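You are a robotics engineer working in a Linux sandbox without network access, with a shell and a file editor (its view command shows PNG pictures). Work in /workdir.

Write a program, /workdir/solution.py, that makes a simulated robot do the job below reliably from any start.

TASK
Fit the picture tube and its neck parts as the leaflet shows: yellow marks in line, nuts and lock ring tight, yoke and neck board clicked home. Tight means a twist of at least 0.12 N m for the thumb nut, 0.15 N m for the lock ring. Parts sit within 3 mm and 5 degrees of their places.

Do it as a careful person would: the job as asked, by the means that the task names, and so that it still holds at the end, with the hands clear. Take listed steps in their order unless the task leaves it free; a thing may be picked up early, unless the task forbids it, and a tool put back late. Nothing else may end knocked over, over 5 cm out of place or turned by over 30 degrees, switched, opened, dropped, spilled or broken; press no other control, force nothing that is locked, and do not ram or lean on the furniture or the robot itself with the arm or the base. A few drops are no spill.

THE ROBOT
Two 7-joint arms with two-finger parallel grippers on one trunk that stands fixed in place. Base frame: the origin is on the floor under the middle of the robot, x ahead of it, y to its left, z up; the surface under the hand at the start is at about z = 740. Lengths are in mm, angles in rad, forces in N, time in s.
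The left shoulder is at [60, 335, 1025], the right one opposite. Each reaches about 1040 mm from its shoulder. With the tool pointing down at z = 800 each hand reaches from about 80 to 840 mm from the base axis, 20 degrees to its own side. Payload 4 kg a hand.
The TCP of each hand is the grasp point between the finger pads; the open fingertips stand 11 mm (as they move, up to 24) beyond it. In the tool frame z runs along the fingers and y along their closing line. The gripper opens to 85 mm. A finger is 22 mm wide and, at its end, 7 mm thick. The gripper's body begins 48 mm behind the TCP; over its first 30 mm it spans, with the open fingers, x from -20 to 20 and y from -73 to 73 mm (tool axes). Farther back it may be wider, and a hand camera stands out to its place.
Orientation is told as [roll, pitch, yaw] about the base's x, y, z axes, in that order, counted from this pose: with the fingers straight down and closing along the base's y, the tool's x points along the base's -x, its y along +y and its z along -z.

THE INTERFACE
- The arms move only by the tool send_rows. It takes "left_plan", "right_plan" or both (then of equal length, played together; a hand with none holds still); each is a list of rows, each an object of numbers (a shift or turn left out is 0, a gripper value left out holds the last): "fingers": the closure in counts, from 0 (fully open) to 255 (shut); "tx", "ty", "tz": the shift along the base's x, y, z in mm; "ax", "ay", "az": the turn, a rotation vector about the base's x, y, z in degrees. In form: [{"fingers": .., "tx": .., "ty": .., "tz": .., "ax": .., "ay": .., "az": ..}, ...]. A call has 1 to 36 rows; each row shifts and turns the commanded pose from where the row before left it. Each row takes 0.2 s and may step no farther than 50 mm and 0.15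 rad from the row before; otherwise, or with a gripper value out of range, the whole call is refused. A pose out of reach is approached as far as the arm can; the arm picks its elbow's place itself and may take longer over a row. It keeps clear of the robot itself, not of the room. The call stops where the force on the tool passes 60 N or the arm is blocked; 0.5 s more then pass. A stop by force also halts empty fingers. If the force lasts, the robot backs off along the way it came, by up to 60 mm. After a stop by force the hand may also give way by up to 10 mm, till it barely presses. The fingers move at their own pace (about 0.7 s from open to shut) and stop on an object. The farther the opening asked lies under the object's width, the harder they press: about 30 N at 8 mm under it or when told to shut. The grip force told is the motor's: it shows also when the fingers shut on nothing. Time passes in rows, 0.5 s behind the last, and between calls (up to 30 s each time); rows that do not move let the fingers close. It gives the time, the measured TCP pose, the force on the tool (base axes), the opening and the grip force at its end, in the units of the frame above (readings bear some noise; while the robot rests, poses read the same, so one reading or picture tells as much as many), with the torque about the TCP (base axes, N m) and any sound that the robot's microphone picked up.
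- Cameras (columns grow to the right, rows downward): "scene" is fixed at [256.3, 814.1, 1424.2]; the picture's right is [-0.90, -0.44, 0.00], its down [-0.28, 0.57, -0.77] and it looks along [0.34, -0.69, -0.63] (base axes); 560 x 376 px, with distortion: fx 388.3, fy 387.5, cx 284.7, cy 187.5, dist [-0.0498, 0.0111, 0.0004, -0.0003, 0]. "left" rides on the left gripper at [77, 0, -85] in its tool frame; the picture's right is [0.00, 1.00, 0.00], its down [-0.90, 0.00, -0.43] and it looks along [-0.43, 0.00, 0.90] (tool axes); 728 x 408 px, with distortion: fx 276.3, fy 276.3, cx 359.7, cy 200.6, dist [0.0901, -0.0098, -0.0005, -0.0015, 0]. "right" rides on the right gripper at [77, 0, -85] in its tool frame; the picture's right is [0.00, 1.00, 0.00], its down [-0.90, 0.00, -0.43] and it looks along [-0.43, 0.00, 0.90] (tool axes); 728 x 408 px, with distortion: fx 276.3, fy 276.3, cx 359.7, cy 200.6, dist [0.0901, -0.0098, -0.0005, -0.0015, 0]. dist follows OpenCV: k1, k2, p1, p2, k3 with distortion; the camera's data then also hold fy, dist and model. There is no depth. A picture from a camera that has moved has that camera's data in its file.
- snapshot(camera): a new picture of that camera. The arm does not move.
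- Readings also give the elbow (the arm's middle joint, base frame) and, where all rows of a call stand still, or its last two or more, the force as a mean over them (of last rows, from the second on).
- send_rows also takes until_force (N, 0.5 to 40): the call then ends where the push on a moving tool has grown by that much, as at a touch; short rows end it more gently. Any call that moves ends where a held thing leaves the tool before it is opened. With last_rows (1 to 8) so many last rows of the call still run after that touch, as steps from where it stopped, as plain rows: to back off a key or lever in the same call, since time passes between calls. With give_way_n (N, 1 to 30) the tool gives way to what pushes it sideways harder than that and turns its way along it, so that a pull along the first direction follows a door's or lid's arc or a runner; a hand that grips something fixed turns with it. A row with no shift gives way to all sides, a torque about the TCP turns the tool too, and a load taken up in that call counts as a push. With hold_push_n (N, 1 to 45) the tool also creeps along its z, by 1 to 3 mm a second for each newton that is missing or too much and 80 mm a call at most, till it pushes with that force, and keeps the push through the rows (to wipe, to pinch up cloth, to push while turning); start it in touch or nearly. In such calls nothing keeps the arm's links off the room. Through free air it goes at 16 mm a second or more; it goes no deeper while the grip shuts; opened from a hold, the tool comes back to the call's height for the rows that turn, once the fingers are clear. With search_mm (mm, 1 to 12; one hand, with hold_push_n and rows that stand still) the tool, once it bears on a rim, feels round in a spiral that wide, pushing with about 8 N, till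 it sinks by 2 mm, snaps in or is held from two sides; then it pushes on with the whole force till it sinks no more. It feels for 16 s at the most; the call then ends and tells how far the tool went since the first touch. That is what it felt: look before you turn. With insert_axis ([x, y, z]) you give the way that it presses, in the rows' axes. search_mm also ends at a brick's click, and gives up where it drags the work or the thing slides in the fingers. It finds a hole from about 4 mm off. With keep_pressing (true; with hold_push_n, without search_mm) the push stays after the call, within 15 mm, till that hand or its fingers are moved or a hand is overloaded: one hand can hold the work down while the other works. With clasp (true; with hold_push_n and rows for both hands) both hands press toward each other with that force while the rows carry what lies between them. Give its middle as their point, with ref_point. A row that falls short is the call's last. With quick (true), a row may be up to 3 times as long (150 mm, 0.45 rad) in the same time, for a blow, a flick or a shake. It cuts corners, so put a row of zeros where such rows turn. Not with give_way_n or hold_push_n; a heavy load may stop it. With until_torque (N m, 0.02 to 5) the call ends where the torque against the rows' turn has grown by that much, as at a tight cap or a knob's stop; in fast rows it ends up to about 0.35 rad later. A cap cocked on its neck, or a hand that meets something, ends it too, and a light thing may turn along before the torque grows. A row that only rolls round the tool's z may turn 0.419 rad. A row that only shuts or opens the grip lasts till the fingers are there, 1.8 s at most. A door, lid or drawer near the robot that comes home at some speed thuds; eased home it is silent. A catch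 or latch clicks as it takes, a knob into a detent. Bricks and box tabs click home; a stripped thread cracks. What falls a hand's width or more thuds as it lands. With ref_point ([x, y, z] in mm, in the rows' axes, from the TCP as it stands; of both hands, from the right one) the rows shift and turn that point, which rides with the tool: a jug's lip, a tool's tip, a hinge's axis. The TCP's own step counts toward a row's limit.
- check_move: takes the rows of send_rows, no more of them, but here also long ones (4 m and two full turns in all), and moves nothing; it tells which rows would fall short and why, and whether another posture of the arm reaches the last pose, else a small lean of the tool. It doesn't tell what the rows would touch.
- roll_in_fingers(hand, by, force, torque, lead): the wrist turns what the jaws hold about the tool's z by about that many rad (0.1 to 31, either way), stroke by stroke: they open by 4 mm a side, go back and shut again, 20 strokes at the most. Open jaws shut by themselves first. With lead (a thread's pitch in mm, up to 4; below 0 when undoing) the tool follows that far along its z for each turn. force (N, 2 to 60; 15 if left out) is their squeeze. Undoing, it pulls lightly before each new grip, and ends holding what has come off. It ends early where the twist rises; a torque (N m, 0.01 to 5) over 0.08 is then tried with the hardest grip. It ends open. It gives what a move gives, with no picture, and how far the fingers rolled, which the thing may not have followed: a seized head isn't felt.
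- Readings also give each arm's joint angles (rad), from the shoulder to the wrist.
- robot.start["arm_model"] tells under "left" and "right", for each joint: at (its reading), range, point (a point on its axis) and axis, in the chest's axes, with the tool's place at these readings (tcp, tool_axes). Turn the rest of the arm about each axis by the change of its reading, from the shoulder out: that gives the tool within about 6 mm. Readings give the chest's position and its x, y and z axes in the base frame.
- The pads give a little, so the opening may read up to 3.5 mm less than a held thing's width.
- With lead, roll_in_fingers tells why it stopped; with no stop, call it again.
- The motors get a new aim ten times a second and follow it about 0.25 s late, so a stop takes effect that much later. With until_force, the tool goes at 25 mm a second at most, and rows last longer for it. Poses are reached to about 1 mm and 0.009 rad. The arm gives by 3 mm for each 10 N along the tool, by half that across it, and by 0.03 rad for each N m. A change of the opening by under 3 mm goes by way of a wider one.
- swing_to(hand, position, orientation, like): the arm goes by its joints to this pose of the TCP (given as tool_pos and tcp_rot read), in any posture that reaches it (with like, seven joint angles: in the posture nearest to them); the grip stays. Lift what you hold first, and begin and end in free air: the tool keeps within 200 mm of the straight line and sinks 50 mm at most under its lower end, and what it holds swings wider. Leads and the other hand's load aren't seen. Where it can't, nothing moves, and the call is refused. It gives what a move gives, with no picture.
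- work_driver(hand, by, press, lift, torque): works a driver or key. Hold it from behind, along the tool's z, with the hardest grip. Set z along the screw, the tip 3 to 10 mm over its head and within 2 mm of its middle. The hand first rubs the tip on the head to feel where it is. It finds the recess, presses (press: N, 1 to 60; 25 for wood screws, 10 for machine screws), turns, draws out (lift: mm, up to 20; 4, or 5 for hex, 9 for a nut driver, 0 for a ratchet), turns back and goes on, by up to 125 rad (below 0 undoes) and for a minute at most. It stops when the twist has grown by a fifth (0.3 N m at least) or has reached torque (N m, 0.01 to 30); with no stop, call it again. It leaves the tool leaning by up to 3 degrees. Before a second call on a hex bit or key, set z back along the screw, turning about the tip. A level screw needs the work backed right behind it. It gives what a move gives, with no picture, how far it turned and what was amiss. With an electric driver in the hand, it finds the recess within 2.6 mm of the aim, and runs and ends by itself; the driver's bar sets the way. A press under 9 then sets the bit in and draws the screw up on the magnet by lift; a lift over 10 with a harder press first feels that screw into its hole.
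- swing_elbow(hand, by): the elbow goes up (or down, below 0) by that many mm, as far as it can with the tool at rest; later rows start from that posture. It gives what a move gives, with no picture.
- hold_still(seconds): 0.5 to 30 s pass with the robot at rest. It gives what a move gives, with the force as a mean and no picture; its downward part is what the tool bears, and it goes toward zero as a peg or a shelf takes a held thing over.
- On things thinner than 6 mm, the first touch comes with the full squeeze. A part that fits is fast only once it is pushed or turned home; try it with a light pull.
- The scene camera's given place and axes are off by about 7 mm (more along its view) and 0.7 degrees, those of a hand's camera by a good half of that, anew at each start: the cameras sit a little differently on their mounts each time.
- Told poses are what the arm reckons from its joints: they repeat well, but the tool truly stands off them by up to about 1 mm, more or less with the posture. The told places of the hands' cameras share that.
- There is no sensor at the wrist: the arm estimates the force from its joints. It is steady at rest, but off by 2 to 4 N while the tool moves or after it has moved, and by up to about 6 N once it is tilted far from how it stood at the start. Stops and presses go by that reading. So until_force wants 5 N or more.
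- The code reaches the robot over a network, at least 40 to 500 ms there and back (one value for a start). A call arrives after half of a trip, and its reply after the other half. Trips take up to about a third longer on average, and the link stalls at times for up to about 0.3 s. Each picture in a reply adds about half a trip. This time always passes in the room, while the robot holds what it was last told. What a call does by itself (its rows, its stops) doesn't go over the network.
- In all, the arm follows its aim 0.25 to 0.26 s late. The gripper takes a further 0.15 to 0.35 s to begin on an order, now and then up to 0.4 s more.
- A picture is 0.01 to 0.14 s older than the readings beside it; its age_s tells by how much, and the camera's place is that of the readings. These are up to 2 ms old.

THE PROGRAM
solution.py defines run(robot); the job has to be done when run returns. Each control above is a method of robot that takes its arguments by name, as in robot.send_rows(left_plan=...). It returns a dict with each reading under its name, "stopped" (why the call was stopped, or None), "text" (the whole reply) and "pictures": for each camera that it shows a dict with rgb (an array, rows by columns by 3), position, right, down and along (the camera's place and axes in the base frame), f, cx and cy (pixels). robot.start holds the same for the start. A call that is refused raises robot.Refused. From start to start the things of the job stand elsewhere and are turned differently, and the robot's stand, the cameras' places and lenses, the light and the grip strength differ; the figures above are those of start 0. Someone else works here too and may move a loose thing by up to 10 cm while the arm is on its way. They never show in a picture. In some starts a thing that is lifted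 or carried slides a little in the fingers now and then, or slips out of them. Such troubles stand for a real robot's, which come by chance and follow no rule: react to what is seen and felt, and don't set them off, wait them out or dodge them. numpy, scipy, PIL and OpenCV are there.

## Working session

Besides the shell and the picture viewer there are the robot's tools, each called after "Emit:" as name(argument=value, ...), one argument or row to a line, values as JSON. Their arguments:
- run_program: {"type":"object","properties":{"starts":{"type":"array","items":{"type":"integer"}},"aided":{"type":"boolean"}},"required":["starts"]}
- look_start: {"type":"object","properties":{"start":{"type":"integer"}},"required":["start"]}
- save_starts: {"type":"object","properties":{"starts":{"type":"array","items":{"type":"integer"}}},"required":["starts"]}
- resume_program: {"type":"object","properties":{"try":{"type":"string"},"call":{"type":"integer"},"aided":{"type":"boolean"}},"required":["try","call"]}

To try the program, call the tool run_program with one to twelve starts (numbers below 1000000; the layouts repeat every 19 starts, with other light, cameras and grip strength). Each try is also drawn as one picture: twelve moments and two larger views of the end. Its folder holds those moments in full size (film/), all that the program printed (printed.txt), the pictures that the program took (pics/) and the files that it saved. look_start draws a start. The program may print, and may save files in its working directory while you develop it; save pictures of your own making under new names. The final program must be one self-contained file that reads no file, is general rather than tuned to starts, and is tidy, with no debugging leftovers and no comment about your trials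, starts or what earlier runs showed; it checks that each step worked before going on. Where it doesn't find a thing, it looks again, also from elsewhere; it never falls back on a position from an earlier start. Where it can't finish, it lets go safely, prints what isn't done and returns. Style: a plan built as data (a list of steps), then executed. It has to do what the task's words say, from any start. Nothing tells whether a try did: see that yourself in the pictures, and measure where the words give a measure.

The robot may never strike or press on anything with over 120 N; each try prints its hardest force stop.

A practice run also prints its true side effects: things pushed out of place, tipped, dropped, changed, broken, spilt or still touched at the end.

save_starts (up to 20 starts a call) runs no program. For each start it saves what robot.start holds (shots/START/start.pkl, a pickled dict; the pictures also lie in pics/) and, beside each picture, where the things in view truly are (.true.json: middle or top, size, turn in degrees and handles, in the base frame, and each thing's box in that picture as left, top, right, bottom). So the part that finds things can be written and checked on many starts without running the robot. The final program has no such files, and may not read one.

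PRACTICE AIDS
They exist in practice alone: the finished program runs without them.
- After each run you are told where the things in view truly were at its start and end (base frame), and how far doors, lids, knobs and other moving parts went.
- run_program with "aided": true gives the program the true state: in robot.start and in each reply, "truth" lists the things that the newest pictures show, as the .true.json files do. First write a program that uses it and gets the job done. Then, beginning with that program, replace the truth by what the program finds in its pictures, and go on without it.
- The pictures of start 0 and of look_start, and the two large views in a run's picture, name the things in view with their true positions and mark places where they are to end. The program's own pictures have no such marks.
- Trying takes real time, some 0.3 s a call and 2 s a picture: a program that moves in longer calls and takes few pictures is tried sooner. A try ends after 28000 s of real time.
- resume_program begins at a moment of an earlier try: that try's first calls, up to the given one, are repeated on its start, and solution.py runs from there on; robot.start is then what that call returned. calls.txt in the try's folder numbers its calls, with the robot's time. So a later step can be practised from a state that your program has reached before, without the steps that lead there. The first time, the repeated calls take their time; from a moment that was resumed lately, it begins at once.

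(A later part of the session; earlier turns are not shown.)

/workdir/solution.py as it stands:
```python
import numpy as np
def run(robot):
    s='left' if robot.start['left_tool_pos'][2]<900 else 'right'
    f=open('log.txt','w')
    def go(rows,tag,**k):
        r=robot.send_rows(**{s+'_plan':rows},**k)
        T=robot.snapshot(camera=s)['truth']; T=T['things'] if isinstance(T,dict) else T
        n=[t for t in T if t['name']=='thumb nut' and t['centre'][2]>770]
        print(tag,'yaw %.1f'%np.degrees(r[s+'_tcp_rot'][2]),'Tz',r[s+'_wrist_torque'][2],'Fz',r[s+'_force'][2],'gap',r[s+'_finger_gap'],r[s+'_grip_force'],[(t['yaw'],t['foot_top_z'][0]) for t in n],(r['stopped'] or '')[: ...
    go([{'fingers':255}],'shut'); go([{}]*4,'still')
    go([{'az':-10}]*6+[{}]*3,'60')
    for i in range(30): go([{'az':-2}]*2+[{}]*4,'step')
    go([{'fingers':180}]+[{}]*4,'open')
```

```bash
cd /workdir && cat src/e_hand.py src/f_bench.py
```

```text
# ------------------------------------------------------------------------------------------------------ hands

DOWN = frame(turn=(0, 180, 0))
UPPER_ARM, FOREARM, WRIST, REACH = 420.8, 314.3, 310.0, 724.0


class Setback(Exception):
    """Something went wrong that another attempt may put right."""


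class Slip(Setback):
    """The held part has left the fingers."""


def tool_pose(position, yaw, lean=(0, 0)):
    """Fingers down, turned by yaw, then leant by a level rotation vector."""
    return frame(position, (*lean, 0)) @ spin(yaw) @ DOWN


def lean_of(pose):
    """The level rotation vector that takes the vertical to the pose's z."""
    return unit(np.cross(UP, pose[:3, 2]))[:2] * tilt_of(pose)


def counts(gap):
    return float(np.interp(gap, (0, 8.4, 18.1, 32.2, 45.2, 58.2, 72.2, 85.3), (255, 230, 200, 160, 120, 80, 40, 0)))


@functools.lru_cache(maxsize=None)
def hull(gap):
    """Points that fill the hand, its camera and the wrist, in the tool frame."""
    bulk = [box((56, 107), (-28, 28), (-120, -73), ""), box((-63, 60), (-25, 25), (-145, -86), ""),
            box((40, 80), (-48, 48), (-205, -140), ""), drum(50, (-260, -95), "")]
    return np.concatenate([np.r_[solid.corners, solid.filling(int(min(5 * solid.radius, 400)))]
                           for solid in gripper(gap).solids + bulk])


class Hand:
    """One arm with its gripper and camera. held is the part in its fingers, grip that part's pose in the tool frame."""

    def __init__(self, robot, side):
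        self.robot, self.side = robot, side
        arm = robot.start["arm_model"][side]
        self.shoulder = np.add(arm["point"][1], robot.start["chest position"])
        self.outward = np.sign(self.shoulder[1])
        self.sense = np.sign(np.dot(arm["axis"][6], arm["tool_axes"][2]))
        self.eye, self.held, self.grip, self.clicked = Eye(), None, None, False
        self.note(robot.start)

    def note(self, reply):
        self.pose = frame(reply[self.side + "_tool_pos"])
        self.pose[:3, :3] = Rotation.from_euler("xyz", reply[self.side + "_tcp_rot"]).as_matrix() @ DOWN[:3, :3]
        self.gap = reply[self.side + "_finger_gap"]
        self.joints = np.array(reply[self.side + "_joint angles"])
        heard = " ".join(line for line in reply["text"].splitlines() if "heard" in line)
        self.clicked |= "snap" in heard or "click" in heard

    def look(self):
        return View(self.eye, self.robot.snapshot(camera=self.side)["pictures"][self.side], self.gap)

    def wrist(self, poses):
        return poses[..., :3, 3] - WRIST * poses[..., :3, 2] - self.shoulder

    def heading(self, poses):
        """The tool's yaw against the arm's direction, 0 to 360; the wrist can't turn through 0."""
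        return (yaw_of(poses @ DOWN) - bearing(self.wrist(poses))) % 360

    def facing(self, position, heading):
        return tool_pose(position, bearing(position - self.shoulder) + heading)

    def strain(self, poses):
        """How near these tool poses take the arm, elbow up, to its limits: 0 is at ease, over 1 is too much."""
        wrist, along = self.wrist(poses), poses[..., :3, 2]
        reach, side = np.linalg.norm(wrist, axis=-1), unit(np.cross(UP, wrist))
        bend = np.arccos(np.clip((reach ** 2 + FOREARM ** 2 - UPPER_ARM ** 2) / (2 * reach * FOREARM), -1, 1))[..., None]
        forearm = unit(wrist) * np.cos(bend) + np.cross(side, unit(wrist)) * np.sin(bend)
        hinge, pitch = unit(np.cross(forearm, along)), angle_between(forearm, along)
        twist = np.maximum(angle_between(hinge, -poses[..., :3, 1]), abs(self.heading(poses) - 180))
        return np.max([0 * reach, (reach - 660) / (REACH - 660), (320 - reach) / 70, (pitch - 95) / 17,
                       np.minimum((35 - pitch) / 25, 0.9), (angle_between(hinge, side) - 45) / 50, (twist - 110) / 40], axis=0)

    def within_reach(self, pose, spare=6):
        """The pose, drawn level toward or away from the shoulder as far as the arm needs."""
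        wrist = self.wrist(pose)
        out = np.linalg.norm(wrist[:2])
        most = np.sqrt((REACH - spare) ** 2 - wrist[2] ** 2)
        return shift(*wrist[:2] / out * (np.clip(out, min(spare * 8, 380), most) - out)) @ pose

    def way(self, goals, step, turn):
        """Poses from here through the goals, at most step and turn apart, without winding the wrist past its end."""
        poses = [self.pose]
        wound = 180 - self.sense * np.degrees(self.joints[6])
        heading = wound + wrap(self.heading(self.pose) - wound)
        for goal in goals:
            start = poses[-1]
            change = wrap(self.heading(goal) - heading)
            if abs(change) > 30:
                change = self.heading(goal) - heading
            twist = change + wrap(bearing(self.wrist(goal)) - bearing(self.wrist(start)))
            first = np.r_[start[:3, 3], yaw_of(start @ DOWN), lean_of(start @ DOWN)]
            last = np.r_[goal[:3, 3], first[3] + twist, lean_of(goal @ DOWN)]
            count = max(np.linalg.norm((last - first)[:3]) / step, np.linalg.norm((last - first)[3:]) / turn, 0.5)
            poses += [tool_pose(at[:3], at[3], at[4:]) for at in np.linspace(first, last, int(np.ceil(count)) + 1)[1:]]
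            heading += change
        return poses

    def send(self, rows, **options):
        """Plays rows; tells why they were stopped, if they were."""
        for first in range(0, len(rows), 36):
            reply = self.robot.send_rows(**{self.side + "_plan": rows[first:first + 36]}, **options)
            self.note(reply)
            if self.held and self.gap < self.held.grip.width - 4:
                raise Slip(f"the {self.held.kind.name} slipped from the fingers")
            if reply["stopped"]:
                return reply["stopped"]
        return None

    def near_enough(self, goal):
        """The goal, less a turn too small for the arm to follow; the held part's foot still gets to its place."""
        if apart(self.pose, goal)[1] > 0.6:
            return goal
        foot = self.grip[:3, 3] if self.held else (0, 0, 20)
        return shift(*place(goal, foot) - place(self.pose, foot)) @ self.pose

    def move(self, *goals, step=45, turn=7.5, gap=None, **options):
        poses = self.way([self.near_enough(goal) for goal in goals], step, turn)
        fingers = {} if gap is None else {"fingers": counts(gap)}
        steps = [np.r_[b[:3, 3] - a[:3, 3], turn_of(b @ inverse(a))].tolist() for a, b in zip(poses, poses[1:])]
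        return self.send([dict(zip(("tx", "ty", "tz", "ax", "ay", "az"), row), **fingers) for row in steps], **options)

    def settle(self, goal, within=0.5):
        """Makes small corrections until the hand stands at the goal."""
        for _ in range(3):
            distance, angle = apart(self.pose, self.near_enough(goal))
            if distance < within and angle < 0.6:
                return
            self.move(goal, step=15)
        distance, angle = apart(self.pose, goal)
        if distance > 2.5 or angle > 2.5:
            raise Setback(f"the {self.side} hand can't get to its place")

    def fingers(self, gap):
        self.send([{"fingers": counts(gap)}])

    def swing(self, goal):
        """Goes to a pose in free air by the joints, into the plain posture with the elbow up."""
        like = [-self.sense * np.radians(bearing(self.wrist(goal))), 0.5, 0, 1.2, 0, 1.5,
                self.sense * np.radians(180 - self.heading(goal))]
        try:
            self.note(self.robot.swing_to(hand=self.side, position=goal[:3, 3].tolist(), like=np.array(like).tolist(),
                                          orientation=Rotation.from_matrix((goal @ DOWN)[:3, :3]).as_euler("xyz").tolist()))
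        except self.robot.Refused:
            self.move(goal)


# ------------------------------------------------------------------------------------------------------ bench

# How a kind of part is held: the heights of the fingertips on it, its width there, the opening for coming and going,
# the opening asked for to squeeze it, the turns and leans of the tool on it, and the turn that shows its mark.
Grip = namedtuple("Grip", "heights width opening squeeze turns leans showing")
ANY_TURN = range(0, 360, 15)
RING_GRIP = Grip((0, 1.2), 41.3, 56, 33, [a + b for a in (0, 180) for b in range(-36, 37, 12)], (0, 8, 15), 180)
GRIPS = {
    "front": Grip((8,), 2.5, 20, 0, (), (), None),
    "tube": Grip((126,), 22.4, 50, 0, ANY_TURN, (0, 8, 16, 24), 90),
    "nut": Grip((9,), 16, 34, 0, ANY_TURN, (0, 12, 24, 35, 55), None),
    "yoke": Grip((46,), 27.5, 50, 0, ANY_TURN, (0, 8, 16, 24), 90),
    "purple ring": RING_GRIP, "white ring": RING_GRIP, "green ring": RING_GRIP,
    "lock ring": Grip((3.5,), 38.7, 56, 0, ANY_TURN, (0, 8, 15), None),
    "neck board": Grip((16, 18.5), 17.7, 34, 0, (90, 270), (0, 8, 15, 24), 90),
}
Move = namedtuple("Move", "hand grasp goal")


def grasp_pose(grip, height, turn, lean):
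    """The tool's pose in the frame of the part that it holds."""
    return shift(z=height) @ spin(turn) @ frame(turn=(0, lean, 0)) @ DOWN @ shift(z=-finger_tip(grip.width))


@functools.lru_cache(maxsize=None)
def grasps(name):
    """All the ways to hold a kind of part, and what speaks against each."""
    grip = GRIPS[name]
    ways = list(itertools.product(grip.heights, grip.turns, {lean * sign for lean in grip.leans for sign in (1, -1)}))
    costs = [0.3 * (height - grip.heights[0]) + 0.04 * abs(lean)
             + (0 if grip.showing is None else (wrap(turn - grip.showing) / 180) ** 2) for height, turn, lean in ways]
    return np.array([grasp_pose(grip, *way) for way in ways]), np.array(costs)


class Thing:
    """A part: where it is, the views that tell so, and the grasps that have failed on it."""

    def __init__(self, name, pose, views=()):
        self.kind, self.grip = KINDS[name], GRIPS[name]
        self.pose, self.views, self.shunned = pose, list(views), []
        self.fitted = name == "front"

    @property
    def middle(self):
        return place(self.pose, self.kind.model.middle)

    @property
    def corners(self):
        return place(self.pose, self.kind.model.corners)


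class Bench:
    """What is known of the bench and the things on it, and how the hands get about among them."""

    def __init__(self, robot):
        self.hands = [Hand(robot, "right"), Hand(robot, "left")]
        self.active, self.things, self.overview = self.hands[0], [], []
        self.missed = np.array([550.0, 0.0, TABLE])

    def resting(self, *without):
        return [thing for thing in self.things if thing not in without and all(thing is not hand.held for hand in self.hands)]

    def scene(self, *without):
        """The (model, pose) pairs of all things, at rest or in a hand."""
        for hand in self.hands:
            if hand.held:
                hand.held.pose = hand.pose @ hand.grip
        return [(thing.kind.model, thing.pose) for thing in self.things if thing not in without]

    def fitted(self, *names):
        return [thing for thing in self.things if thing.fitted and (not names or thing.kind.name in names)]

    @property
    def front(self):
        return self.fitted("front")[0]

    def move_work(self, change):
        for thing in self.fitted():
            thing.pose = change @ thing.pose

    # ------------------------------------------------------------------------------------------- getting about

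    def room(self, points, floor):
        """The least distance from the points to a floor, to the things at rest and to the leaflet behind them all."""
        least, back = points[:, 2].min() - floor, 715
        for thing in self.resting():
            near = points[np.linalg.norm(points - thing.middle, axis=1) < thing.kind.model.radius + 20]
            if len(near):
                least = min(least, thing.kind.model.distance(thing.pose, near).min())
        for thing in self.things:
            if abs(thing.middle[1] - points[:, 1].mean()) < 250:
                back = max(back, thing.corners[:, 0].max() + 30)
        return min(least, (back + 0.45 * (points[:, 2] - TABLE) - points[:, 0]).min())

    def travel(self, hand, goal, gap=None):
        """Takes a hand to the goal: up no farther than the things on the way demand, across and down."""
        body = np.r_[hull(round(hand.gap)), hull(round(gap or hand.gap))[::2]]
        if hand.held:
            model = hand.held.kind.model
            body = np.r_[body, place(hand.grip, np.r_[model.corners, model.targets])]
        lowest = max(hand.pose[2, 3], goal[2, 3])
        for height in np.arange(lowest, max(lowest + 1, 1120), 15):
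            corners = [hand.within_reach(shift(z=height - pose[2, 3]) @ pose, 0) for pose in (hand.pose, goal)]
            across = [pose for pose in hand.way(corners, 25, 12) if pose[2, 3] > height - 0.01]
            if all(self.room(place(pose, body), TABLE + 25) > 10 for pose in across):
                break
        corners = [corner for corner, end in zip(corners, (hand.pose, goal)) if apart(corner, end)[0] > 1]
        if hand.move(*corners, goal, step=30 if hand.held else 45, gap=gap):
            raise Setback(f"the {hand.side} hand was stopped on its way")
        if apart(hand.pose, goal)[0] > 5:
            hand.settle(goal, 3)

    def park(self, hand):
        rest = hand.facing(np.array([470, 500 * hand.outward, 1080]), 180 - 110 * hand.outward)
        if apart(hand.pose, rest)[0] > 20:
            self.travel(hand, rest)
        if max(abs(hand.joints[[2, 4]])) > 0.8:
            hand.swing(rest)

    def take(self, hand):
        """Makes room for this hand."""
        if self.active is not hand:
            self.park(self.active)
        self.active = hand
        return hand

    # ------------------------------------------------------------------------------------------------- looking

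    def survey(self, wanted):
        """Looks the bench over, sets both cameras right on the front, and finds the wanted parts."""
        for hand in self.hands:
            hand.move(shift(z=1100 - hand.pose[2, 3]) @ hand.pose)
        for hand in self.hands:
            hand.swing(tool_pose((540, 420 * hand.outward, 1080), 90 * hand.outward))
        for hand in self.hands:
            views = []
            for y in (420, 250, 85):
                self.take(hand).move(tool_pose((540, y * hand.outward, 1080), 90 * hand.outward), gap=85)
                views.append(hand.look())
            hand.eye.balance(views)
            self.overview += views
        if not any(self.spot("front", [view]) for view in sorted(self.overview, key=lambda view: abs(view.camera[1, 3]))):
            self.seek("front", lowest=1080)
        for hand in reversed(self.hands):
            above, views = np.r_[self.front.middle[:2], 1000], []
            for heading, gap in ((120, 30), (0, 55), (-120, 85)):
                pose = hand.within_reach(hand.facing(above, 180 - heading * hand.outward), 35)
                self.take(hand).move(pose, gap=gap)
                views.append(hand.look())
            self.front.pose = calibrate(hand.eye, views + [view for view in self.overview if view.eye is hand.eye][2:3],
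                                        self.front.pose)
            self.overview += views
        for name in sorted(set(wanted), key=lambda name: -KINDS[name].model.radius):
            self.spot(name, self.overview, wanted.count(name))

    def spot(self, name, views, wanted=1, area=BENCH):
        """Adds the parts of a kind that the views show and that weren't known yet."""
        new = [Thing(name, found.pose) for found in search(KINDS[name], views, self.scene(), wanted, area)[:wanted]]
        for thing in new:
            thing.views = showing(views, thing.middle, self.scene())
        self.things += new
        return new

    def seek(self, name, lowest=1020):
        """Looks for a part from many places, beginning where a part was last missed."""
        places = [self.missed[:2]] * 2 + sorted(itertools.product((420, 640), range(-450, 451, 180)),
                                                key=lambda at: np.linalg.norm(at - self.missed[:2])) * 2
        views = []
        for index, (x, y) in enumerate(places):
            hand = max(self.hands, key=lambda hand: y * hand.outward + 60 * (hand is self.active))
            heading = (90, 270)[(index + index // 14) % 2]
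            self.travel(self.take(hand), hand.within_reach(hand.facing(np.array([x, y, lowest]), heading), 45), gap=85)
            views = [hand.look()] + views[:2]
            found = self.spot(name, views)
            if found:
                return found[0]
        raise Setback(f"no {name} was found")

    def loose(self, name):
        """A loose part of a kind: the one nearest to the front."""
        known = [thing for thing in self.things if thing.kind.name == name and not thing.fitted]
        return min(known, key=lambda thing: np.linalg.norm(thing.middle - self.front.middle)) if known else self.seek(name)

    def forget(self, thing):
        self.missed = thing.middle
        self.things.remove(thing)

    def sight(self, thing, hand):
        """Takes a close look at a loose part and brings its pose up to date."""
        kind, view, others = thing.kind, hand.look(), self.scene(thing)
        steps = np.array(list(itertools.product(*[(-4, -2, 0, 2, 4)] * 2, *[[0]] * 4)))
        if Pattern(kind, thing.pose, [view], others).best(steps)[0] > 0.7:
            near = [old for old in thing.views if old not in self.overview and old.eye is hand.eye]
            thing.views = [view] + (near[:1] or thing.views[:2])
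            slack = (4, 4, 3, kind.lean / 2, kind.lean / 2, 6)
            found = max(refine(kind, thing.pose, thing.views, others, slack), match(kind, thing.middle, thing.views, others),
                        key=lambda found: found.score)
            if found.score > LIKELY + 0.05:
                thing.pose = at_rest(kind, found, thing.views, others)
                return
        found = search(kind, [view], others, area=[(centre - 140, centre + 140) for centre in thing.middle[:2]])
        if not found:
            self.forget(thing)
            raise Setback(f"the {kind.name} isn't where it was")
        thing.pose, thing.views = found[0].pose, [view]

    def viewpoint(self, hand, thing, tool):
        """A pose from which the camera sees a part well, and from another side than when the hand is about to grip it."""
        above = np.r_[thing.middle[:2], thing.corners[:, 2].max() + (60 if thing.kind.name == "tube" else 100)]
        poses = np.array([hand.within_reach(hand.facing(above, heading), 40) for heading in range(40, 321, 20)])
        cost = hand.strain(poses) + abs(angle_between(poses[:, :3, 0], tool[:3, 0]) - 50) / 100
        if thing.kind.name in ("tube", "yoke"):
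            cost += (angle_between(poses[:, :3, 0], -thing.pose[:3, 1]) / 50) ** 2
        pose = poses[cost.argmin()]
        while self.room(place(pose, hull(thing.grip.opening)), TABLE) < 15 and pose[2, 3] < 1080:
            pose = hand.within_reach(shift(z=20) @ pose, 40)
        return pose

    def check_work(self, view, guides):
        """Brings the pose of the front, and of all that is fitted to it, up to date from the guiding parts in a view."""
        guides = self.fitted(*guides)
        for reaches in ((4, 3, 2, 2), (10, 8, 6, 4, 3, 2, 2)):
            self.move_work(shift(*self.front.pose[:2, 3], TABLE) @ spin(yaw_of(self.front.pose)) @ inverse(self.front.pose))
            seen = fit([(thing.kind.model, thing.pose) for thing in guides], np.eye(4), [view], (5, 5, 0.5, 0.25, 0.25, 3),
                       self.scene(*guides), reaches, shift(*guides[0].middle))
            if seen.edges > 0.55 and seen.count > 40:
                self.move_work(seen.pose)
                return
        raise Setback("the front isn't where it was")

    def find_work(self, hand):
        """Looks for the front anew, from above."""
        for heading in (90, 270, 180):
            self.travel(hand, hand.within_reach(hand.facing(np.r_[self.front.middle[:2], 1090], heading), 35))
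            found = search(self.front.kind, [hand.look()], self.scene(*self.fitted()))
            if found:
                self.move_work(found[0].pose @ inverse(self.front.pose))
                return

    def check_held(self, hand, view):
        """Brings the pose of the part in the fingers up to date."""
        thing = hand.held
        others, kind = self.scene(thing), thing.kind
        pivot = shift(*place(hand.pose, (0, 0, 20)))
        across = hand.pose[:3, 1]
        sideways = unit(np.cross(across, thing.pose[:3, 2]))
        pivot[:3, :3] = np.c_[sideways, across, np.cross(sideways, across)]
        turning = 3 if kind.marked else 0.01
        found = refine(kind, thing.pose, [view], others, (2, 0.4, 0.7, 0.5, 1.5, turning), pivot=pivot)
        if found.score < SURE:
            pose = thing.pose
            for share in (1, 0.5):
                pose = Pattern(kind, pose, [view], others, pivot).climb(share * np.array([4, 0.2, 5, 0.3, 8, 2 * turning]))
            slid = refine(kind, pose, [view], others, (3, 0.4, 3, 0.5, 4, turning), pivot=pivot)
            found = slid if slid.score > found.score + 0.05 else found
        if found.score < 0.45:
            raise Setback(f"the {kind.name} doesn't sit in the fingers as it should")
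        hand.grip = inverse(hand.pose) @ found.pose

    def bare(self, views, under_front=False):
        """A grid of places on the bench, and for each how far it is from anything that isn't bare bench."""
        places = np.dstack(np.meshgrid(np.arange(250, 880, 5.0), np.arange(-500, 500, 5.0), [TABLE]))
        votes = 0
        for view in views:
            pixels = view.project(places)
            votes = votes + view.shows(pixels) * (view.like("bench", pixels) - 0.4)
        free = cv2.medianBlur((votes > 0.3).astype(np.uint8), 3) > 0
        beyond = abs(place(inverse(self.front.pose), places) - FRONT.middle) - np.ptp(FRONT.corners, axis=0) / 2
        free[beyond[..., :2].max(axis=2) < 20] = under_front
        for thing in self.resting(*self.fitted()):
            free &= np.linalg.norm((places - thing.middle)[..., :2], axis=2) > thing.kind.model.radius
        return places, 5 * cv2.distanceTransform(free.astype(np.uint8), cv2.DIST_L2, 5)

    # ------------------------------------------------------------------------------------------------ planning

    def plan(self, thing, goals, hover):
        """The easiest way for one hand to grip a part and bring it to one of the goals, from hover above it; or None."""
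        holder = [hand for hand in self.hands if hand.held is thing]
        holds, against = (inverse(holder[0].grip)[None], np.zeros(1)) if holder else grasps(thing.kind.name)
        starts, ends = thing.pose @ holds, np.array(goals)[:, None] @ holds
        for failed in [] if holder else thing.shunned:
            against = against + 2 * (angle_between(starts[:, :3, 1], failed[:3, 1]) < 25)
        options = []
        for hand in holder or self.hands:
            first, last = (np.maximum(hand.strain(poses), hand.strain(shift(z=lift) @ poses))
                           for poses, lift in ((starts, 35), (ends, hover)))
            first = first * (not holder)
            cost = (against + first ** 2 + last ** 2 + abs(hand.heading(starts) - hand.heading(ends)) / 500
                    + 0.3 * (hand is not self.active) + 0.002 * np.arange(len(goals))[:, None])
            options += [(cost[goal, hold], goal, hold, hand) for goal, hold in np.argwhere((first < 1) & (last < 1))]
        body = hull(thing.grip.opening)
        tips = hull(round(thing.grip.width))
        tips = tips[tips[:, 2] > 15]
        floor = np.clip(thing.corners[:, 2].min(), TABLE, TABLE + 9)

        @functools.lru_cache(maxsize=None)
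        def room(pose, floor):
            pose = np.reshape(pose, (4, 4))
            spare = place(pose, tips)[:, 2].min() - floor
            return self.room(place(pose, body), floor - 10) if spare > 0.5 else spare

        choices = []
        for cost, goal, hold, hand in sorted(options, key=lambda option: option[0]):
            least = 10 if holder else room(tuple(starts[hold].round(2).flat), floor)
            if least > 1.5:
                arriving = room(tuple((shift(z=1.5) @ ends[goal, hold]).round(2).flat), TABLE + 1.5)
                if arriving > 1.5:
                    choices.append((cost + 0.1 * max(0, 7 - least) + 0.05 * max(0, 7 - arriving),
                                    Move(hand, holds[hold], goals[goal])))
            if len(choices) == 30:
                break
        return min(choices, key=lambda choice: choice[0])[1] if choices else None
```

```bash
cd /workdir && cat src/g_job.py; cat dev/hook.py; cat dev/build.py; cat /tmp/short.py
```

```text
# -------------------------------------------------------------------------------------------------------- job

# Where a part belongs: the fitted part that carries it and its pose on that part when home; the fitted parts by which
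# the camera finds the place; the heights above home at which the hand stops to look; how far above home the part comes
# to rest (the rest of the way is thread); whether it clicks.
Seat = namedtuple("Seat", "carrier home guides stops rest clicks")
# A thread's pitch, the opening between strokes, and the twist that counts as tight.
Thread = namedtuple("Thread", "pitch opening torque")


class Job(Bench):
    """The steps of the assembly."""

    def __init__(self, robot):
        super().__init__(robot)
        self.seated = {}

    def home(self, seat):
        return self.fitted(seat.carrier)[0].pose @ seat.home

    # ---------------------------------------------------------------------------------------- picking and putting

    def rests(self, thing):
        """Upright poses on bare bench, where both hands reach the part, the best first."""
        places, free = self.bare(self.overview)
        radius = np.linalg.norm(thing.kind.model.corners[:, :2], axis=1).max()
        far = np.max([np.linalg.norm((places - hand.shoulder)[..., :2], axis=2) for hand in self.hands], axis=0)
        cost = np.maximum(far, 560) - 4 * np.minimum(free, radius + 45) + 1e4 * (free < radius + 8)
        poses = []
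        while len(poses) < 48 and cost.min() < 5e3:
            spot = places[np.unravel_index(cost.argmin(), cost.shape)]
            cost[np.linalg.norm(places - spot, axis=2) < 50] = 1e4
            poses += [shift(*spot) @ turn for turn in yaws(30)]
        return poses

    def choose(self, thing, seat):
        """How to bring a part straight to its seat or, failing that, to a place from which that is possible."""
        goal = shift(z=seat.rest) @ self.home(seat)
        goals = [goal] if thing.kind.marked else [goal @ turn for turn in yaws(15)]
        move = self.plan(thing, goals, seat.stops[0])
        if move:
            return move, True
        rests = self.rests(thing)
        move = rests and self.plan(thing, rests, 30)
        if not move:
            raise Setback(f"no hand can get at the {thing.kind.name}")
        return move, False

    def pick(self, thing, seat):
        """Looks at a part, grips it and lifts it; tells the move, and whether it ends at the seat."""
        hand = None
        for _ in range(6):
            move, direct = self.choose(thing, seat)
            before, tool = thing.pose, thing.pose @ move.grasp
            if move.hand is not hand:
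                hand = self.take(move.hand)
                self.travel(hand, self.viewpoint(hand, thing, tool), gap=max(thing.grip.opening, 60))
                self.sight(thing, hand)
                continue
            away = unit(UP - tool[:3, 1] * tool[2, 1])
            away *= thing.corners[:, 2].max() - place(tool, hull(thing.grip.opening))[:, 2].min() + 12
            self.travel(hand, hand.within_reach(shift(*away) @ tool, 0), gap=thing.grip.opening)
            self.sight(thing, hand)
            distance, angle = apart(before, thing.pose)
            if distance < 6 and angle < 8 and len(thing.views) > 1:
                self.grasp(hand, thing, thing.pose @ move.grasp, away)
                return move, direct
        raise Setback(f"the {thing.kind.name} can't be made out well enough")

    def grasp(self, hand, thing, tool, away):
        hand.settle(hand.within_reach(shift(*away) @ tool, 0), 0.8)
        if hand.move(tool, step=5, until_force=8):
            short = hand.pose[2, 3] - tool[2, 3]
            hand.move(shift(z=1.5) @ hand.pose)
            if short > min(5, np.ptp(thing.kind.model.corners[:, 2]) / 2):
                thing.shunned.append(tool)
                hand.move(shift(*away) @ tool)
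                raise Setback(f"the fingers met something beside the {thing.kind.name}")
        else:
            hand.settle(tool, 1)
        hand.fingers(thing.grip.squeeze)
        if abs(hand.gap - thing.grip.width) > 3:
            thing.shunned.append(tool)
            hand.fingers(thing.grip.opening)
            hand.move(shift(*away) @ tool)
            raise Setback(f"the fingers didn't close on the {thing.kind.name}")
        grip = inverse(hand.pose) @ thing.pose
        hand.held, hand.grip = thing, shift(y=-place(grip, (0, 0, thing.grip.heights[0]))[1]) @ grip
        hand.move(shift(z=25) @ hand.pose, step=8)

    def release(self, hand, rise):
        thing, hand.held = hand.held, None
        thing.pose, thing.views = hand.pose @ hand.grip, []
        hand.fingers(thing.grip.opening)
        hand.move(hand.within_reach(shift(z=rise) @ hand.pose, 0), step=25)

    def set_down(self, hand, goal=None):
        """Sets the held part on the bench."""
        thing = hand.held
        if goal is None:
            self.scene()
            rests = self.rests(thing)
            move = rests and self.plan(thing, rests, 30)
            goal = move.goal if move else shift(*thing.pose[:2, 3], TABLE) @ spin(yaw_of(thing.pose))
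        self.travel(hand, shift(z=25) @ goal @ inverse(hand.grip))
        hand.move(shift(z=-4) @ goal @ inverse(hand.grip), step=3, until_force=6)
        self.release(hand, np.ptp(thing.kind.model.corners[:, 2]) - thing.grip.heights[0] + 15)
        thing.pose = shift(z=max(0, TABLE - thing.pose[2, 3])) @ thing.pose

    def put(self, hand, seat, goal):
        """Brings the held part over its seat, looks, and lowers it till it rests there or clicks."""
        thing = hand.held
        within = inverse(self.front.pose) @ goal

        def tool(height):
            return self.front.pose @ shift(z=height) @ within @ inverse(hand.grip)

        self.travel(hand, tool(seat.stops[0]))
        for height in seat.stops:
            if height != seat.stops[0]:
                hand.settle(tool(seat.stops[0]), 1.5)
                if hand.move(tool(height), step=5, until_force=7):
                    hand.move(tool(seat.stops[0]), step=15)
                    raise Setback(f"the {thing.kind.name} met something on its way down")
            view = hand.look()
            self.check_held(hand, view)
            self.check_work(view, seat.guides)
        hand.settle(tool(seat.stops[-1]))
        if not self.insert(hand, tool(0)[2, 3], seat):
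            hand.move(shift(z=tool(seat.stops[0])[2, 3] - hand.pose[2, 3]) @ hand.pose, step=10)
            raise Setback(f"the {thing.kind.name} didn't go home")
        self.release(hand, seat.stops[0])
        thing.pose, thing.fitted = self.front.pose @ within, True
        self.check_seated(hand.look(), thing, seat)

    def check_seated(self, view, thing, seat):
        """Makes sure that a part sits where it was put."""
        self.check_work(view, seat.guides)
        found = refine(thing.kind, thing.pose, [view], self.scene(thing), (1, 1, 1, 1, 1, 3 if thing.kind.marked else 0.01))
        distance, angle = apart(thing.pose, found.pose)
        if found.score < 0.45 or distance > 3 or angle > 5:
            self.forget(thing)
            raise Setback(f"the {thing.kind.name} doesn't sit in its place")

    @staticmethod
    def insert(hand, level, seat):
        """Lowers the tool to a level, feeling for the hole where the part bears on a rim; tells whether it got there."""
        def press(force):
            hand.move(shift(z=level - 3 - force / 3 - hand.pose[2, 3]) @ hand.pose, step=4, until_force=force)
            return hand.pose[2, 3] - level

        hand.clicked = False
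        short = press(6)
        if short > 2.5 and not hand.clicked:
            hand.send([{}] * 3, hold_push_n=8, search_mm=3, insert_axis=[0, 0, -1])
            short = press(6)
        for force in (12, 20):
            if seat.clicks and not hand.clicked and short < 6:
                short = press(force)
        return short < 2.5 and hand.clicked >= seat.clicks

    def fit_part(self, step):
        """Fetches a loose part and puts it on its seat, setting it down and gripping it anew where need be."""
        for _ in range(3):
            thing = self.active.held if self.active.held else self.loose(step.part)
            move, direct = self.choose(thing, step.seat) if self.active.held else self.pick(thing, step.seat)
            if direct:
                self.put(move.hand, step.seat, move.goal)
                self.seated[step.label] = thing
                return
            self.set_down(move.hand, move.goal)
        raise Setback(f"the {step.part} can't be brought to its seat")

    # ----------------------------------------------------------------------------------------------- threading

    def sweep(self, hand, point, opening):
        """The widest range of headings through which the upright hand can turn at a point."""
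        headings = np.arange(30, 331, 5)
        poses = np.array([hand.facing(point, heading) for heading in headings])
        easy = np.maximum(hand.strain(poses), hand.strain(shift(z=25) @ poses)) <= 1
        clear = [ok and self.room(place(shift(z=2) @ pose, hull(opening)), TABLE) > 1.5 for ok, pose in zip(easy, poses)]
        runs = [[heading for heading, _ in run] for ok, run in itertools.groupby(zip(headings, clear), lambda pair: pair[1]) if ok]
        widest = max(runs, key=len, default=[0])
        return widest[0], widest[-1]

    def tighten(self, step):
        """Screws a seated part down, stroke by stroke, till it holds against the twist."""
        if self.seated[step.label] not in self.things:
            self.fit_part(step)
        thing, seat, thread = self.seated[step.label], step.seat, step.thread
        reach = thing.grip.heights[0] + finger_tip(thing.grip.width)
        sweeps = {hand: self.sweep(hand, place(thing.pose, (0, 0, reach)), thread.opening) for hand in self.hands}
        hand = max(self.hands, key=lambda hand: np.ptp(sweeps[hand]) + 40 * (hand is self.active))
        low, high = sweeps[hand]
        if high - low < 40:
            raise Setback(f"no hand can turn the {step.label}")
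        self.travel(self.take(hand), hand.facing(place(thing.pose, (0, 0, reach + 22)), high), gap=thing.grip.opening)
        self.check_seated(hand.look(), thing, seat)
        hand.settle(hand.facing(place(thing.pose, (0, 0, reach + 22)), high))
        if hand.move(shift(z=-22) @ hand.pose, step=5, until_force=8):
            hand.move(shift(z=22) @ hand.pose)
            raise Setback(f"the fingers can't get round the {step.label}")
        try:
            self.screw(hand, thing, seat, thread, high - low)
        finally:
            hand.fingers(thread.opening + 4)
            hand.move(hand.within_reach(shift(z=25) @ hand.pose, 0), step=15)

    def screw(self, hand, thing, seat, thread, sweep):
        def turning(angle, pace, lead=0.0):
            rows = int(np.ceil(abs(angle) / pace))
            return [{"az": angle / rows, "tz": lead * angle / rows / 360}] * rows

        def stroke(angle, pace):
            start = hand.heading(hand.pose)
            left = thing.pose[2, 3] - self.home(seat)[2, 3]
            stopped = hand.send([shut] + turning(-angle, pace, thread.pitch * (left > -0.5)), until_torque=thread.torque)
            if abs(hand.gap - thing.grip.width) > 3:
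                raise Setback(f"the {thing.kind.name} isn't in the fingers")
            turned = start - hand.heading(hand.pose)
            thing.pose = shift(z=-turned / 360 * thread.pitch) @ thing.pose
            return stopped

        def wind_back():
            hand.send([{"fingers": counts(thread.opening)}] + turning(high - hand.heading(hand.pose), 24))

        shut, high = {"fingers": counts(thing.grip.squeeze)}, hand.heading(hand.pose)
        while thing.pose[2, 3] > self.home(seat)[2, 3] - 3 * thread.pitch:
            nearly = thing.pose[2, 3] - self.home(seat)[2, 3] < (0.3 + sweep / 360) * thread.pitch
            stopped = stroke(sweep, 10 if nearly else 22)
            if stopped and high - hand.heading(hand.pose) > sweep - 30:
                wind_back()
            if stopped and stroke(30, 2):
                if thing.pose[2, 3] > self.home(seat)[2, 3] + 2 * thread.pitch:
                    raise Setback(f"the {thing.kind.name} binds before it is down")
                thing.pose[2, 3] = self.home(seat)[2, 3]
                return
            wind_back()
        raise Setback(f"the {thing.kind.name} turns without getting tight")

    def draw_near(self, step):
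        """Slides the front toward the robot if no upright hand reaches one of the threads."""
        threads = np.array([place(self.front.pose, point) for point in [(*stud, 90) for stud in STUDS] + [(0, 0, 200)]])

        def reached(by):
            return np.all(np.min([np.linalg.norm(threads + by + WRIST * UP - hand.shoulder, axis=1) for hand in self.hands],
                                 axis=0) < REACH - 4)

        if reached(0):
            return
        hand, views = self.active, []
        for heading in (80, 180, 280):
            self.travel(hand, hand.within_reach(hand.facing(np.r_[self.front.middle[:2] - (120, 0), 1070], heading), 35), gap=85)
            views.append(hand.look())
        places, free = self.bare(views, under_front=True)
        rim = place(self.front.pose, FRONT.points[::7])[:, :2] - places[0, 0, :2]
        shifts = [np.array([x, y, 0.0]) for x in range(-160, 1, 5) for y in range(-120, 121, 10)]

        def clear(by):
            cells = np.clip((rim + np.linspace(0.2, 1, 6)[:, None, None] * by[:2]) / 5, 0, np.array(free.shape[::-1]) - 1)
            return free[cells[..., 1].astype(int), cells[..., 0].astype(int)].min() > 3

        by = next((by for by in sorted(shifts, key=np.linalg.norm) if reached(by - 6 * unit(by)) and clear(by)), None)
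        if by is None:
            raise Setback("there is no room to bring the front within reach")
        self.slide(by)

    def slide(self, by):
        """Slides the front over the bench, held by its wall."""
        front, grip = self.front, self.front.grip
        walls = [shift(x, y) @ spin(turn) for x in range(-50, 131, 20) for y in (-80.6, 80.6) for turn in (0, 180)]
        walls += [shift(x, y) @ spin(turn) for x in (-98.75, 148.45) for y in range(-40, 41, 20) for turn in (90, 270)]
        options = []
        for hand, wall, lean in itertools.product(self.hands, walls, (0, -15, 15)):
            hold = wall @ grasp_pose(grip, grip.heights[0], 0, lean)
            tool = front.pose @ hold
            strain = hand.strain(np.array([shift(z=30) @ tool, shift(*by) @ tool])).max()
            lever = abs(np.cross(tool[:3, 3] - front.pose[:3, 3], unit(by))[2])
            options.append((strain + lever / 40 + abs(lean) / 30 + 1e3 * (strain > 1), hand, hold))
        hand, hold = next(((hand, hold) for cost, hand, hold in sorted(options, key=lambda option: option[0])
                           if cost < 1e3 and self.room(place(front.pose @ hold, hull(grip.opening)), TABLE) > 3), (None, None))
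        if hand is None:
            raise Setback("no hand can get at the front")
        self.travel(self.take(hand), shift(z=30) @ front.pose @ hold, gap=grip.opening)
        self.check_work(hand.look(), ["front"])
        hand.settle(shift(z=30) @ front.pose @ hold, 1)
        goal = shift(*by) @ front.pose
        if not hand.move(front.pose @ hold, step=5, until_force=8):
            hand.fingers(0)
            start = hand.pose
            hand.move(shift(*by) @ start, step=4, until_force=30)
            self.move_work(shift(*(hand.pose - start)[:2, 3]))
            hand.fingers(grip.opening)
        hand.move(hand.within_reach(shift(z=30) @ hand.pose, 0))
        self.check_work(hand.look(), ["front"])
        if apart(goal, front.pose)[0] > 6:
            raise Setback("the front didn't slide as far as it should")

    # ------------------------------------------------------------------------------------------------- the run

    def recover(self, trouble, attempt):
        """Puts things in order after a setback, so that the step can be tried again."""
        hand = self.active
        if hand.held and (isinstance(trouble, Slip) or hand.gap < hand.held.grip.width - 4):
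            self.scene()
            self.forget(hand.held)
            hand.held = None
        elif "front isn't" in str(trouble):
            self.find_work(hand)
        elif hand.held and attempt % 2:
            self.set_down(hand)

    def perform(self, step, attempts=6):
        trouble = None
        for attempt in range(attempts):
            try:
                if trouble:
                    self.recover(trouble, attempt - 1)
                step.action(self, step)
                return True
            except Setback as setback:
                trouble = setback
                print(f"{step.label}: {setback}")
        return False

    def finish(self):
        """Lets go of whatever is held and takes the hands away."""
        with contextlib.suppress(Setback):
            if self.active.held:
                self.set_down(self.active)
        with contextlib.suppress(Setback):
            self.park(self.active)


Step = namedtuple("Step", "label action part seat thread", defaults=(None, None, None))
NECK_TOP, SLEEVE_TOP = 184.4, 153.6
NUT_SEATS = [Seat("front", shift(x, y, 28), ["front"], (28, 13), 5, False) for x, y in STUDS]
LOCK_SEAT = Seat("tube", shift(z=140.1), ["tube", "yoke"], (NECK_TOP - 131, SLEEVE_TOP - 137), 3, False)


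def ring_step(index, colour):
    height = 116.1 + 4 * index
    seat = Seat("tube", shift(z=height) @ spin(20 + 60 * index), ["tube", "yoke"],
                (NECK_TOP + 12 - height, SLEEVE_TOP + 6 - height), 0, False)
    return Step(f"{colour} ring {index % 2 + 1}", Job.fit_part, colour + " ring", seat)


PLAN = [
    Step("tube", Job.fit_part, "tube", Seat("front", shift(z=6), ["front"], (45, 20), 0, False)),
    *[Step(f"nut {index}", Job.fit_part, "nut", seat) for index, seat in enumerate(NUT_SEATS, 1)],
    Step("front within reach", Job.draw_near),
    *[Step(f"nut {index}", Job.tighten, "nut", seat, Thread(0.8, 25, 0.25)) for index, seat in enumerate(NUT_SEATS, 1)],
    Step("yoke", Job.fit_part, "yoke", Seat("tube", shift(z=80), ["tube"], (125, 111), 0, True)),
    *[ring_step(index, colour) for index, colour in enumerate(["purple"] * 2 + ["white"] * 2 + ["green"] * 2)],
    Step("lock ring", Job.fit_part, "lock ring", LOCK_SEAT),
    Step("lock ring", Job.tighten, "lock ring", LOCK_SEAT, Thread(1.0, 48, 0.25)),
    Step("neck board", Job.fit_part, "neck board", Seat("tube", shift(z=176), ["tube", "yoke"], (30, 15), 0, True)),
]


def run(robot):
    job = Job(robot)
    left = list(PLAN)
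    try:
        job.survey([step.part for step in PLAN if step.action is Job.fit_part])
        while left and job.perform(left[0]):
            left.pop(0)
    except (Setback, robot.Refused) as trouble:
        print(trouble)
    job.finish()
    print("Not done: " + ", ".join(f"{step.label} ({step.action.__name__})" for step in left) if left else "Done.")
# ---- development hook
import pickle, time, traceback
np.set_printoptions(suppress=True, precision=1, linewidth=250)
_L = {'f': None, 'n': 0, 't': 0.0, 'truth': None}
def log(*a):
    if _L['f'] is None: _L['f'] = open('log.txt', 'w')
    print(*a, file=_L['f'], flush=True)
_TN={'front':'television front','tube':'picture tube','nut':'thumb nut','yoke':'deflection yoke','lock ring':'lock ring','neck board':'neck board',**{c+' ring':c+' magnet ring' for c in('purple','white','green')}}
def _vs(thing, pose=None):
    pose = thing.pose if pose is None else pose
    m = place(pose, thing.kind.model.middle); s = '%s %s y%.1f t%.1f' % (thing.kind.name, m, yaw_of(pose), tilt_of(pose))
    T = _L['truth']
    if T:
        tt = [t for t in (T['things'] if isinstance(T, dict) else T) if t['name'] == _TN[thing.kind.name]]
        if tt:
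            t = min(tt, key=lambda t: np.linalg.norm(m - t['centre']))
            s += ' | err %s dy%.0f truetilt %s foot %s' % (m - t['centre'], wrap(yaw_of(pose) - t['yaw']) * thing.kind.marked, t['tilt'], t['foot_top_z'][0])
    return s
class Proxy:
    def __init__(self, robot):
        self.r, self.start, self.Refused = robot, robot.start, robot.Refused
    def __getattr__(self, name):
        def call(**kw):
            try: r = getattr(self.r, name)(**kw)
            except self.Refused as e:
                log('   REFUSED', name, str(e)[:300]); raise
            _L['n'] += 1; _L['t'] = r.get('time', _L['t'])
            if 'truth' in r and name == 'snapshot': _L['truth'] = r['truth']
            if name == 'snapshot':
                r['pictures'][kw['camera']]['n'] = _L['n']; return r
            side = kw.get('hand') or ('left' if 'left_plan' in kw else 'right')
            rows = kw.get(side + '_plan', [])
            tot = np.array([sum(x.get(k, 0) for x in rows) for k in ('tx', 'ty', 'tz', 'ax', 'ay', 'az')])
            f = [x['fingers'] for x in rows if 'fingers' in x]
            extra = [l[:160] for l in r['text'].split('\n') if l.strip() and not l.startswith(('left_', 'right_', 'time', 'chest', 'truth', 'left joints', 'right joints', 'stopped in'))]
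            log('   #%d %.1f %s %s n%d %s%s %s -> %s %s F%s T%s g%.1f q%s %s %s' % (_L['n'], _L['t'], name[:5], side[0], len(rows), tot, ' f%d' % f[-1] if f else '',
                {k: v for k, v in kw.items() if k.startswith(('until', 'hold', 'search'))} or '', np.array(r[side + '_tool_pos']), np.degrees(r[side + '_tcp_rot']), np.array(r[side + '_force']),
                r[side + '_wrist_torque'], r[side + '_finger_gap'], np.degrees(r[side + '_joint angles']).round().astype(int), 'STOP ' + r['stopped'][:75] if r['stopped'] else '', extra or ''))
            return r
        return call
_vinit = View.__init__
def _vi(self, eye, picture, gap):
    _vinit(self, eye, picture, gap); self.n = picture.get('n', 0)
View.__init__ = _vi
def _state(job):
    ix = lambda t: job.things.index(t) if t in job.things else None
    vd = lambda v: (v.n, 'right' if v.eye is job.hands[0].eye else 'left', v.gap)
    return dict(n=_L['n'], things=[(t.kind.name, t.pose.copy(), t.fitted, [vd(v) for v in t.views], list(t.shunned)) for t in job.things],
                hands=[dict(pose=h.pose, gap=h.gap, joints=h.joints, mount=h.eye.mount, grey=h.eye.grey, held=ix(h.held), grip=h.grip, shoulder=h.shoulder, sense=h.sense) for h in job.hands],
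                active=job.hands.index(job.active), overview=[vd(v) for v in job.overview], seated={k: ix(v) for k, v in job.seated.items()})
_S = []
def _keep(job, tag, **more):
    _S.append(dict(_state(job), tag=tag, **more))
def _wrap(name, before=None, after=None):
    inner = getattr(Job, name)
    def outer(self, *a, **k):
        t0 = time.process_time(); memo = before(self, *a, **k) if before else None
        try: r = inner(self, *a, **k)
        except Setback as e:
            log('  ', name, 'SETBACK', e, '@%d' % _L['n'], _refs(), _last['fit'][1:]); raise
        if after: log('  ', name, after(self, memo, r, *a, **k), 'cpu%.1f' % (time.process_time() - t0))
        return r
    setattr(Job, name, outer)
_last = {}
_fit, _refine = fit, refine
def fit(*a, **k):
    _last['fit'] = r = _fit(*a, **k); return r
def refine(*a, **k):
    r = _refine(*a, **k); _last.setdefault('ref', []).append('%.2f(c%.2f e%.2f)' % r[1:]); return r
def _refs(): return ' '.join(_last.pop('ref', [])[-4:])
def _b(tag):
    def before(job, *a, **k):
        _last.pop('ref', None); _keep(job, tag, args=[job.things.index(x) if isinstance(x, Thing) else x if isinstance(x, (list, str)) else x.n if isinstance(x, View) else None for x in a])
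        return _S[-1]
    return before
_wrap('sight', _b('sight'), lambda j, m, r, thing, hand: '@%d %s moved %s %s' % (_L['n'], _vs(thing), np.array(apart(m['things'][m['args'][0]][1], thing.pose)), _refs()))
def _held(j, m, r, hand, view):
    j.scene(); old = hand.pose @ m['hands'][m['active']]['grip']; th = hand.held
    return '@%d %s change %s %s %s' % (view.n, _vs(th), (th.pose - old)[:3, 3], turn_of(th.pose @ inverse(old)), _refs())
_wrap('check_held', _b('held'), _held)
def _work(j, m, r, view, guides):
    ch = j.front.pose @ inverse(m['things'][j.things.index(j.front)][1]); g = j.fitted(*guides)[0]
    at = g.pose[:3, 3] + (0, 0, 150 * (g is not j.front))
    return '@%d %s change %s %s e%.2f n%d' % (view.n, _vs(g), place(ch, at) - at, turn_of(ch), *_last['fit'][1:])
_wrap('check_work', _b('work'), _work)
def _seat(j, m, r, view, th, seat):
    return '@%d %s %s off %s' % (view.n, _vs(th), _refs(), np.array(apart(th.pose, _last['fit'].pose)))
_wrap('check_seated', _b('seated'), _seat)
_wrap('survey', None, lambda j, m, r, w: '\n' + '\n'.join('      ' + _vs(t) for t in j.things) + '\n      ' + str([(h.eye.grey, (inverse(MOUNT) @ h.eye.mount)[:3, 3], turn_of(inverse(MOUNT) @ h.eye.mount)) for h in j.hands]))
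_wrap('choose', None, lambda j, m, r, th, seat: '%s direct=%s lean %.0f heading %.0f>%.0f strain %.2f %.2f' % (r[0].hand.side, r[1], tilt_of(r[0].grasp @ DOWN), r[0].hand.heading(th.pose @ r[0].grasp), r[0].hand.heading(r[0].goal @ r[0].grasp), r[0].hand.strain(th.pose @ r[0].grasp), r[0].hand.strain(r[0].goal @ r[0].grasp)))
for _n in ('grasp', 'put', 'set_down', 'seek', 'slide', 'screw', 'find_work'):
    _wrap(_n, lambda j, *a, _n=_n, **k: log('  ', _n))
_perform = Job.perform
def _perf(self, step, *a, **k):
    log('STEP', step.label, step.action.__name__, '#%d t%.0f' % (_L['n'], _L['t'])); _keep(self, 'step', step=[s is step for s in PLAN].index(True))
    try: ok = _perform(self, step, *a, **k)
    finally: pickle.dump(_S, open('states.pkl', 'wb'))
    return ok
Job.perform = _perf
_run = run
def run(robot):
    try: _run(Proxy(robot))
    except Exception:
        log(traceback.format_exc()); print(traceback.format_exc()[-600:])
    finally:
        pickle.dump(_S, open('states.pkl', 'wb')); print('calls', _L['n'], 'time', _L['t'], 'cpu %.0f' % time.process_time())
import glob,sys
src=''.join(open(f).read() for f in sorted(glob.glob('/workdir/src/[a-z]_*.py')))
for f in sys.argv[1:]: src+='\n\n'+open(f).read()
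open('/workdir/solution.py','w').write(src)
PLAN = [PLAN[i] for i in (0, 1, 6, 10, 11, 17, 18, 19)]
_cs = Job.check_seated
def _lenient(self, view, thing, seat):
    try: _cs(self, view, thing, seat)
    except Setback:
        if thing not in self.things: self.things.append(thing)
Job.check_seated = _lenient
```

```bash
cd /workdir && cat dev/strokes.sh; ls runs/018_start13; cut -c1-260 runs/018_start13/log.txt | tail -50; cat runs/018_start13/printed.txt | tail -30
```

```text
grep "until_torque" $1 | sed -E 's/^ +(#[0-9]+) ([0-9.]+) send_ (.) n([0-9]+) \[.* (-?[0-9.]+) ?\] f[0-9]+ .*-> \[(.*)\] \[(.*)\] F\[(.*)\] T\[.*, (.*)\] g([0-9.]+) q\[(.*)\] (STOP stopped in row [0-9]+)?.*/\1 \3 n\4 az\5 rot[\7] F[\8] Tz\9/; s/ +/ /g' | paste - <(grep "until_torque" $1 | grep -oE " g[0-9.]+ q\[[^]]*\] (STOP stopped in row [0-9]+)?" | sed 's/  */ /g')
calls.txt
film
film.png
log.txt
pics
printed.txt
solution.py
shut yaw -74.2 Tz -0.14 Fz 2.0 gap 15.5 28.3 [(-18.0, 768.0)]  
still yaw -74.2 Tz -0.18 Fz 2.1 gap 15.5 28.7 [(-18.0, 768.0)]  
60 yaw -133.9 Tz -0.15 Fz 0.8 gap 15.5 28.8 [(-52.0, 768.0)]  
step yaw -138.0 Tz -0.03 Fz 1.1 gap 16.0 29.1 [(-52.0, 768.0)]  
step yaw -142.1 Tz -0.02 Fz 0.8 gap 16.0 28.9 [(-52.0, 768.0)]  
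step yaw -146.1 Tz 0.02 Fz 1.5 gap 16.0 28.8 [(-52.0, 768.0)]  
step yaw -150.4 Tz 0.04 Fz 0.7 gap 15.5 29.1 [(-52.0, 768.0)]  
step yaw -154.1 Tz 0.01 Fz 0.9 gap 15.5 28.9 [(-52.0, 768.0)]  
step yaw -158.3 Tz -0.11 Fz 0.2 gap 15.1 29.1 [(-52.0, 768.0)]  
step yaw -162.1 Tz -0.31 Fz 1.3 gap 14.7 28.6 [(-52.0, 768.0)]  
step yaw -166.1 Tz -0.11 Fz 0.5 gap 14.7 28.8 [(-53.0, 768.0)]  
step yaw -170.0 Tz 0.09 Fz 0.5 gap 15.1 28.9 [(-53.0, 768.0)]  
step yaw -174.1 Tz 0.06 Fz 0.1 gap 15.5 28.8 [(-54.0, 768.0)]  
step yaw -178.0 Tz 0.08 Fz 0.1 gap 15.5 29.1 [(-54.0, 768.0)]  
step yaw 178.1 Tz 0.05 Fz 0.0 gap 16.0 28.4 [(-54.0, 768.0)]  
step yaw 173.9 Tz -0.05 Fz 0.6 gap 16.0 28.9 [(-54.0, 768.0)]  
step yaw 170.0 Tz -0.02 Fz 0.7 gap 16.0 28.4 [(-55.0, 768.0)]  
step yaw 165.8 Tz -0.13 Fz 1.3 gap 16.0 28.4 [(-55.0, 768.0)]  
step yaw 161.7 Tz 0.02 Fz 1.6 gap 15.5 29.1 [(-55.0, 768.0)]  
step yaw 158.0 Tz -0.03 Fz 1.1 gap 15.5 28.2 [(-55.0, 768.0)]  
step yaw 153.6 Tz -0.16 Fz 1.7 gap 15.1 28.7 [(-54.0, 768.0)]  
step yaw 149.9 Tz -0.05 Fz 2.3 gap 14.7 28.4 [(-54.0, 768.0)]  
step yaw 145.9 Tz 0.13 Fz 2.6 gap 14.7 29.4 [(-55.0, 768.0)]  
step yaw 142.1 Tz 0.18 Fz 1.8 gap 15.1 28.6 [(-55.0, 768.0)]  
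step yaw 137.9 Tz 0.08 Fz 1.4 gap 15.5 29.1 [(-55.0, 768.0)]  
step yaw 134.2 Tz -0.06 Fz 1.3 gap 15.5 29.0 [(-56.0, 768.0)]  
step yaw 129.8 Tz -0.06 Fz 1.1 gap 16.0 28.5 [(-56.0, 768.0)]  
step yaw 125.7 Tz -0.01 Fz 1.5 gap 16.0 28.5 [(-56.0, 768.0)]  
step yaw 121.7 Tz -0.05 Fz 0.7 gap 16.0 28.7 [(-56.0, 768.0)]  
step yaw 117.8 Tz -0.08 Fz 1.8 gap 16.0 29.4 [(-56.0, 768.0)]  
step yaw 114.0 Tz -0.14 Fz 1.4 gap 15.5 28.7 [(-56.0, 768.0)]  
step yaw 109.8 Tz -0.14 Fz 1.5 gap 15.5 28.5 [(-56.0, 768.0)]  
step yaw 106.0 Tz -0.15 Fz 1.7 gap 15.1 28.8 [(-56.0, 768.0)]  
open yaw 106.0 Tz -0.11 Fz 1.8 gap 25.2 0.1 [(-56.0, 768.0)]  
```

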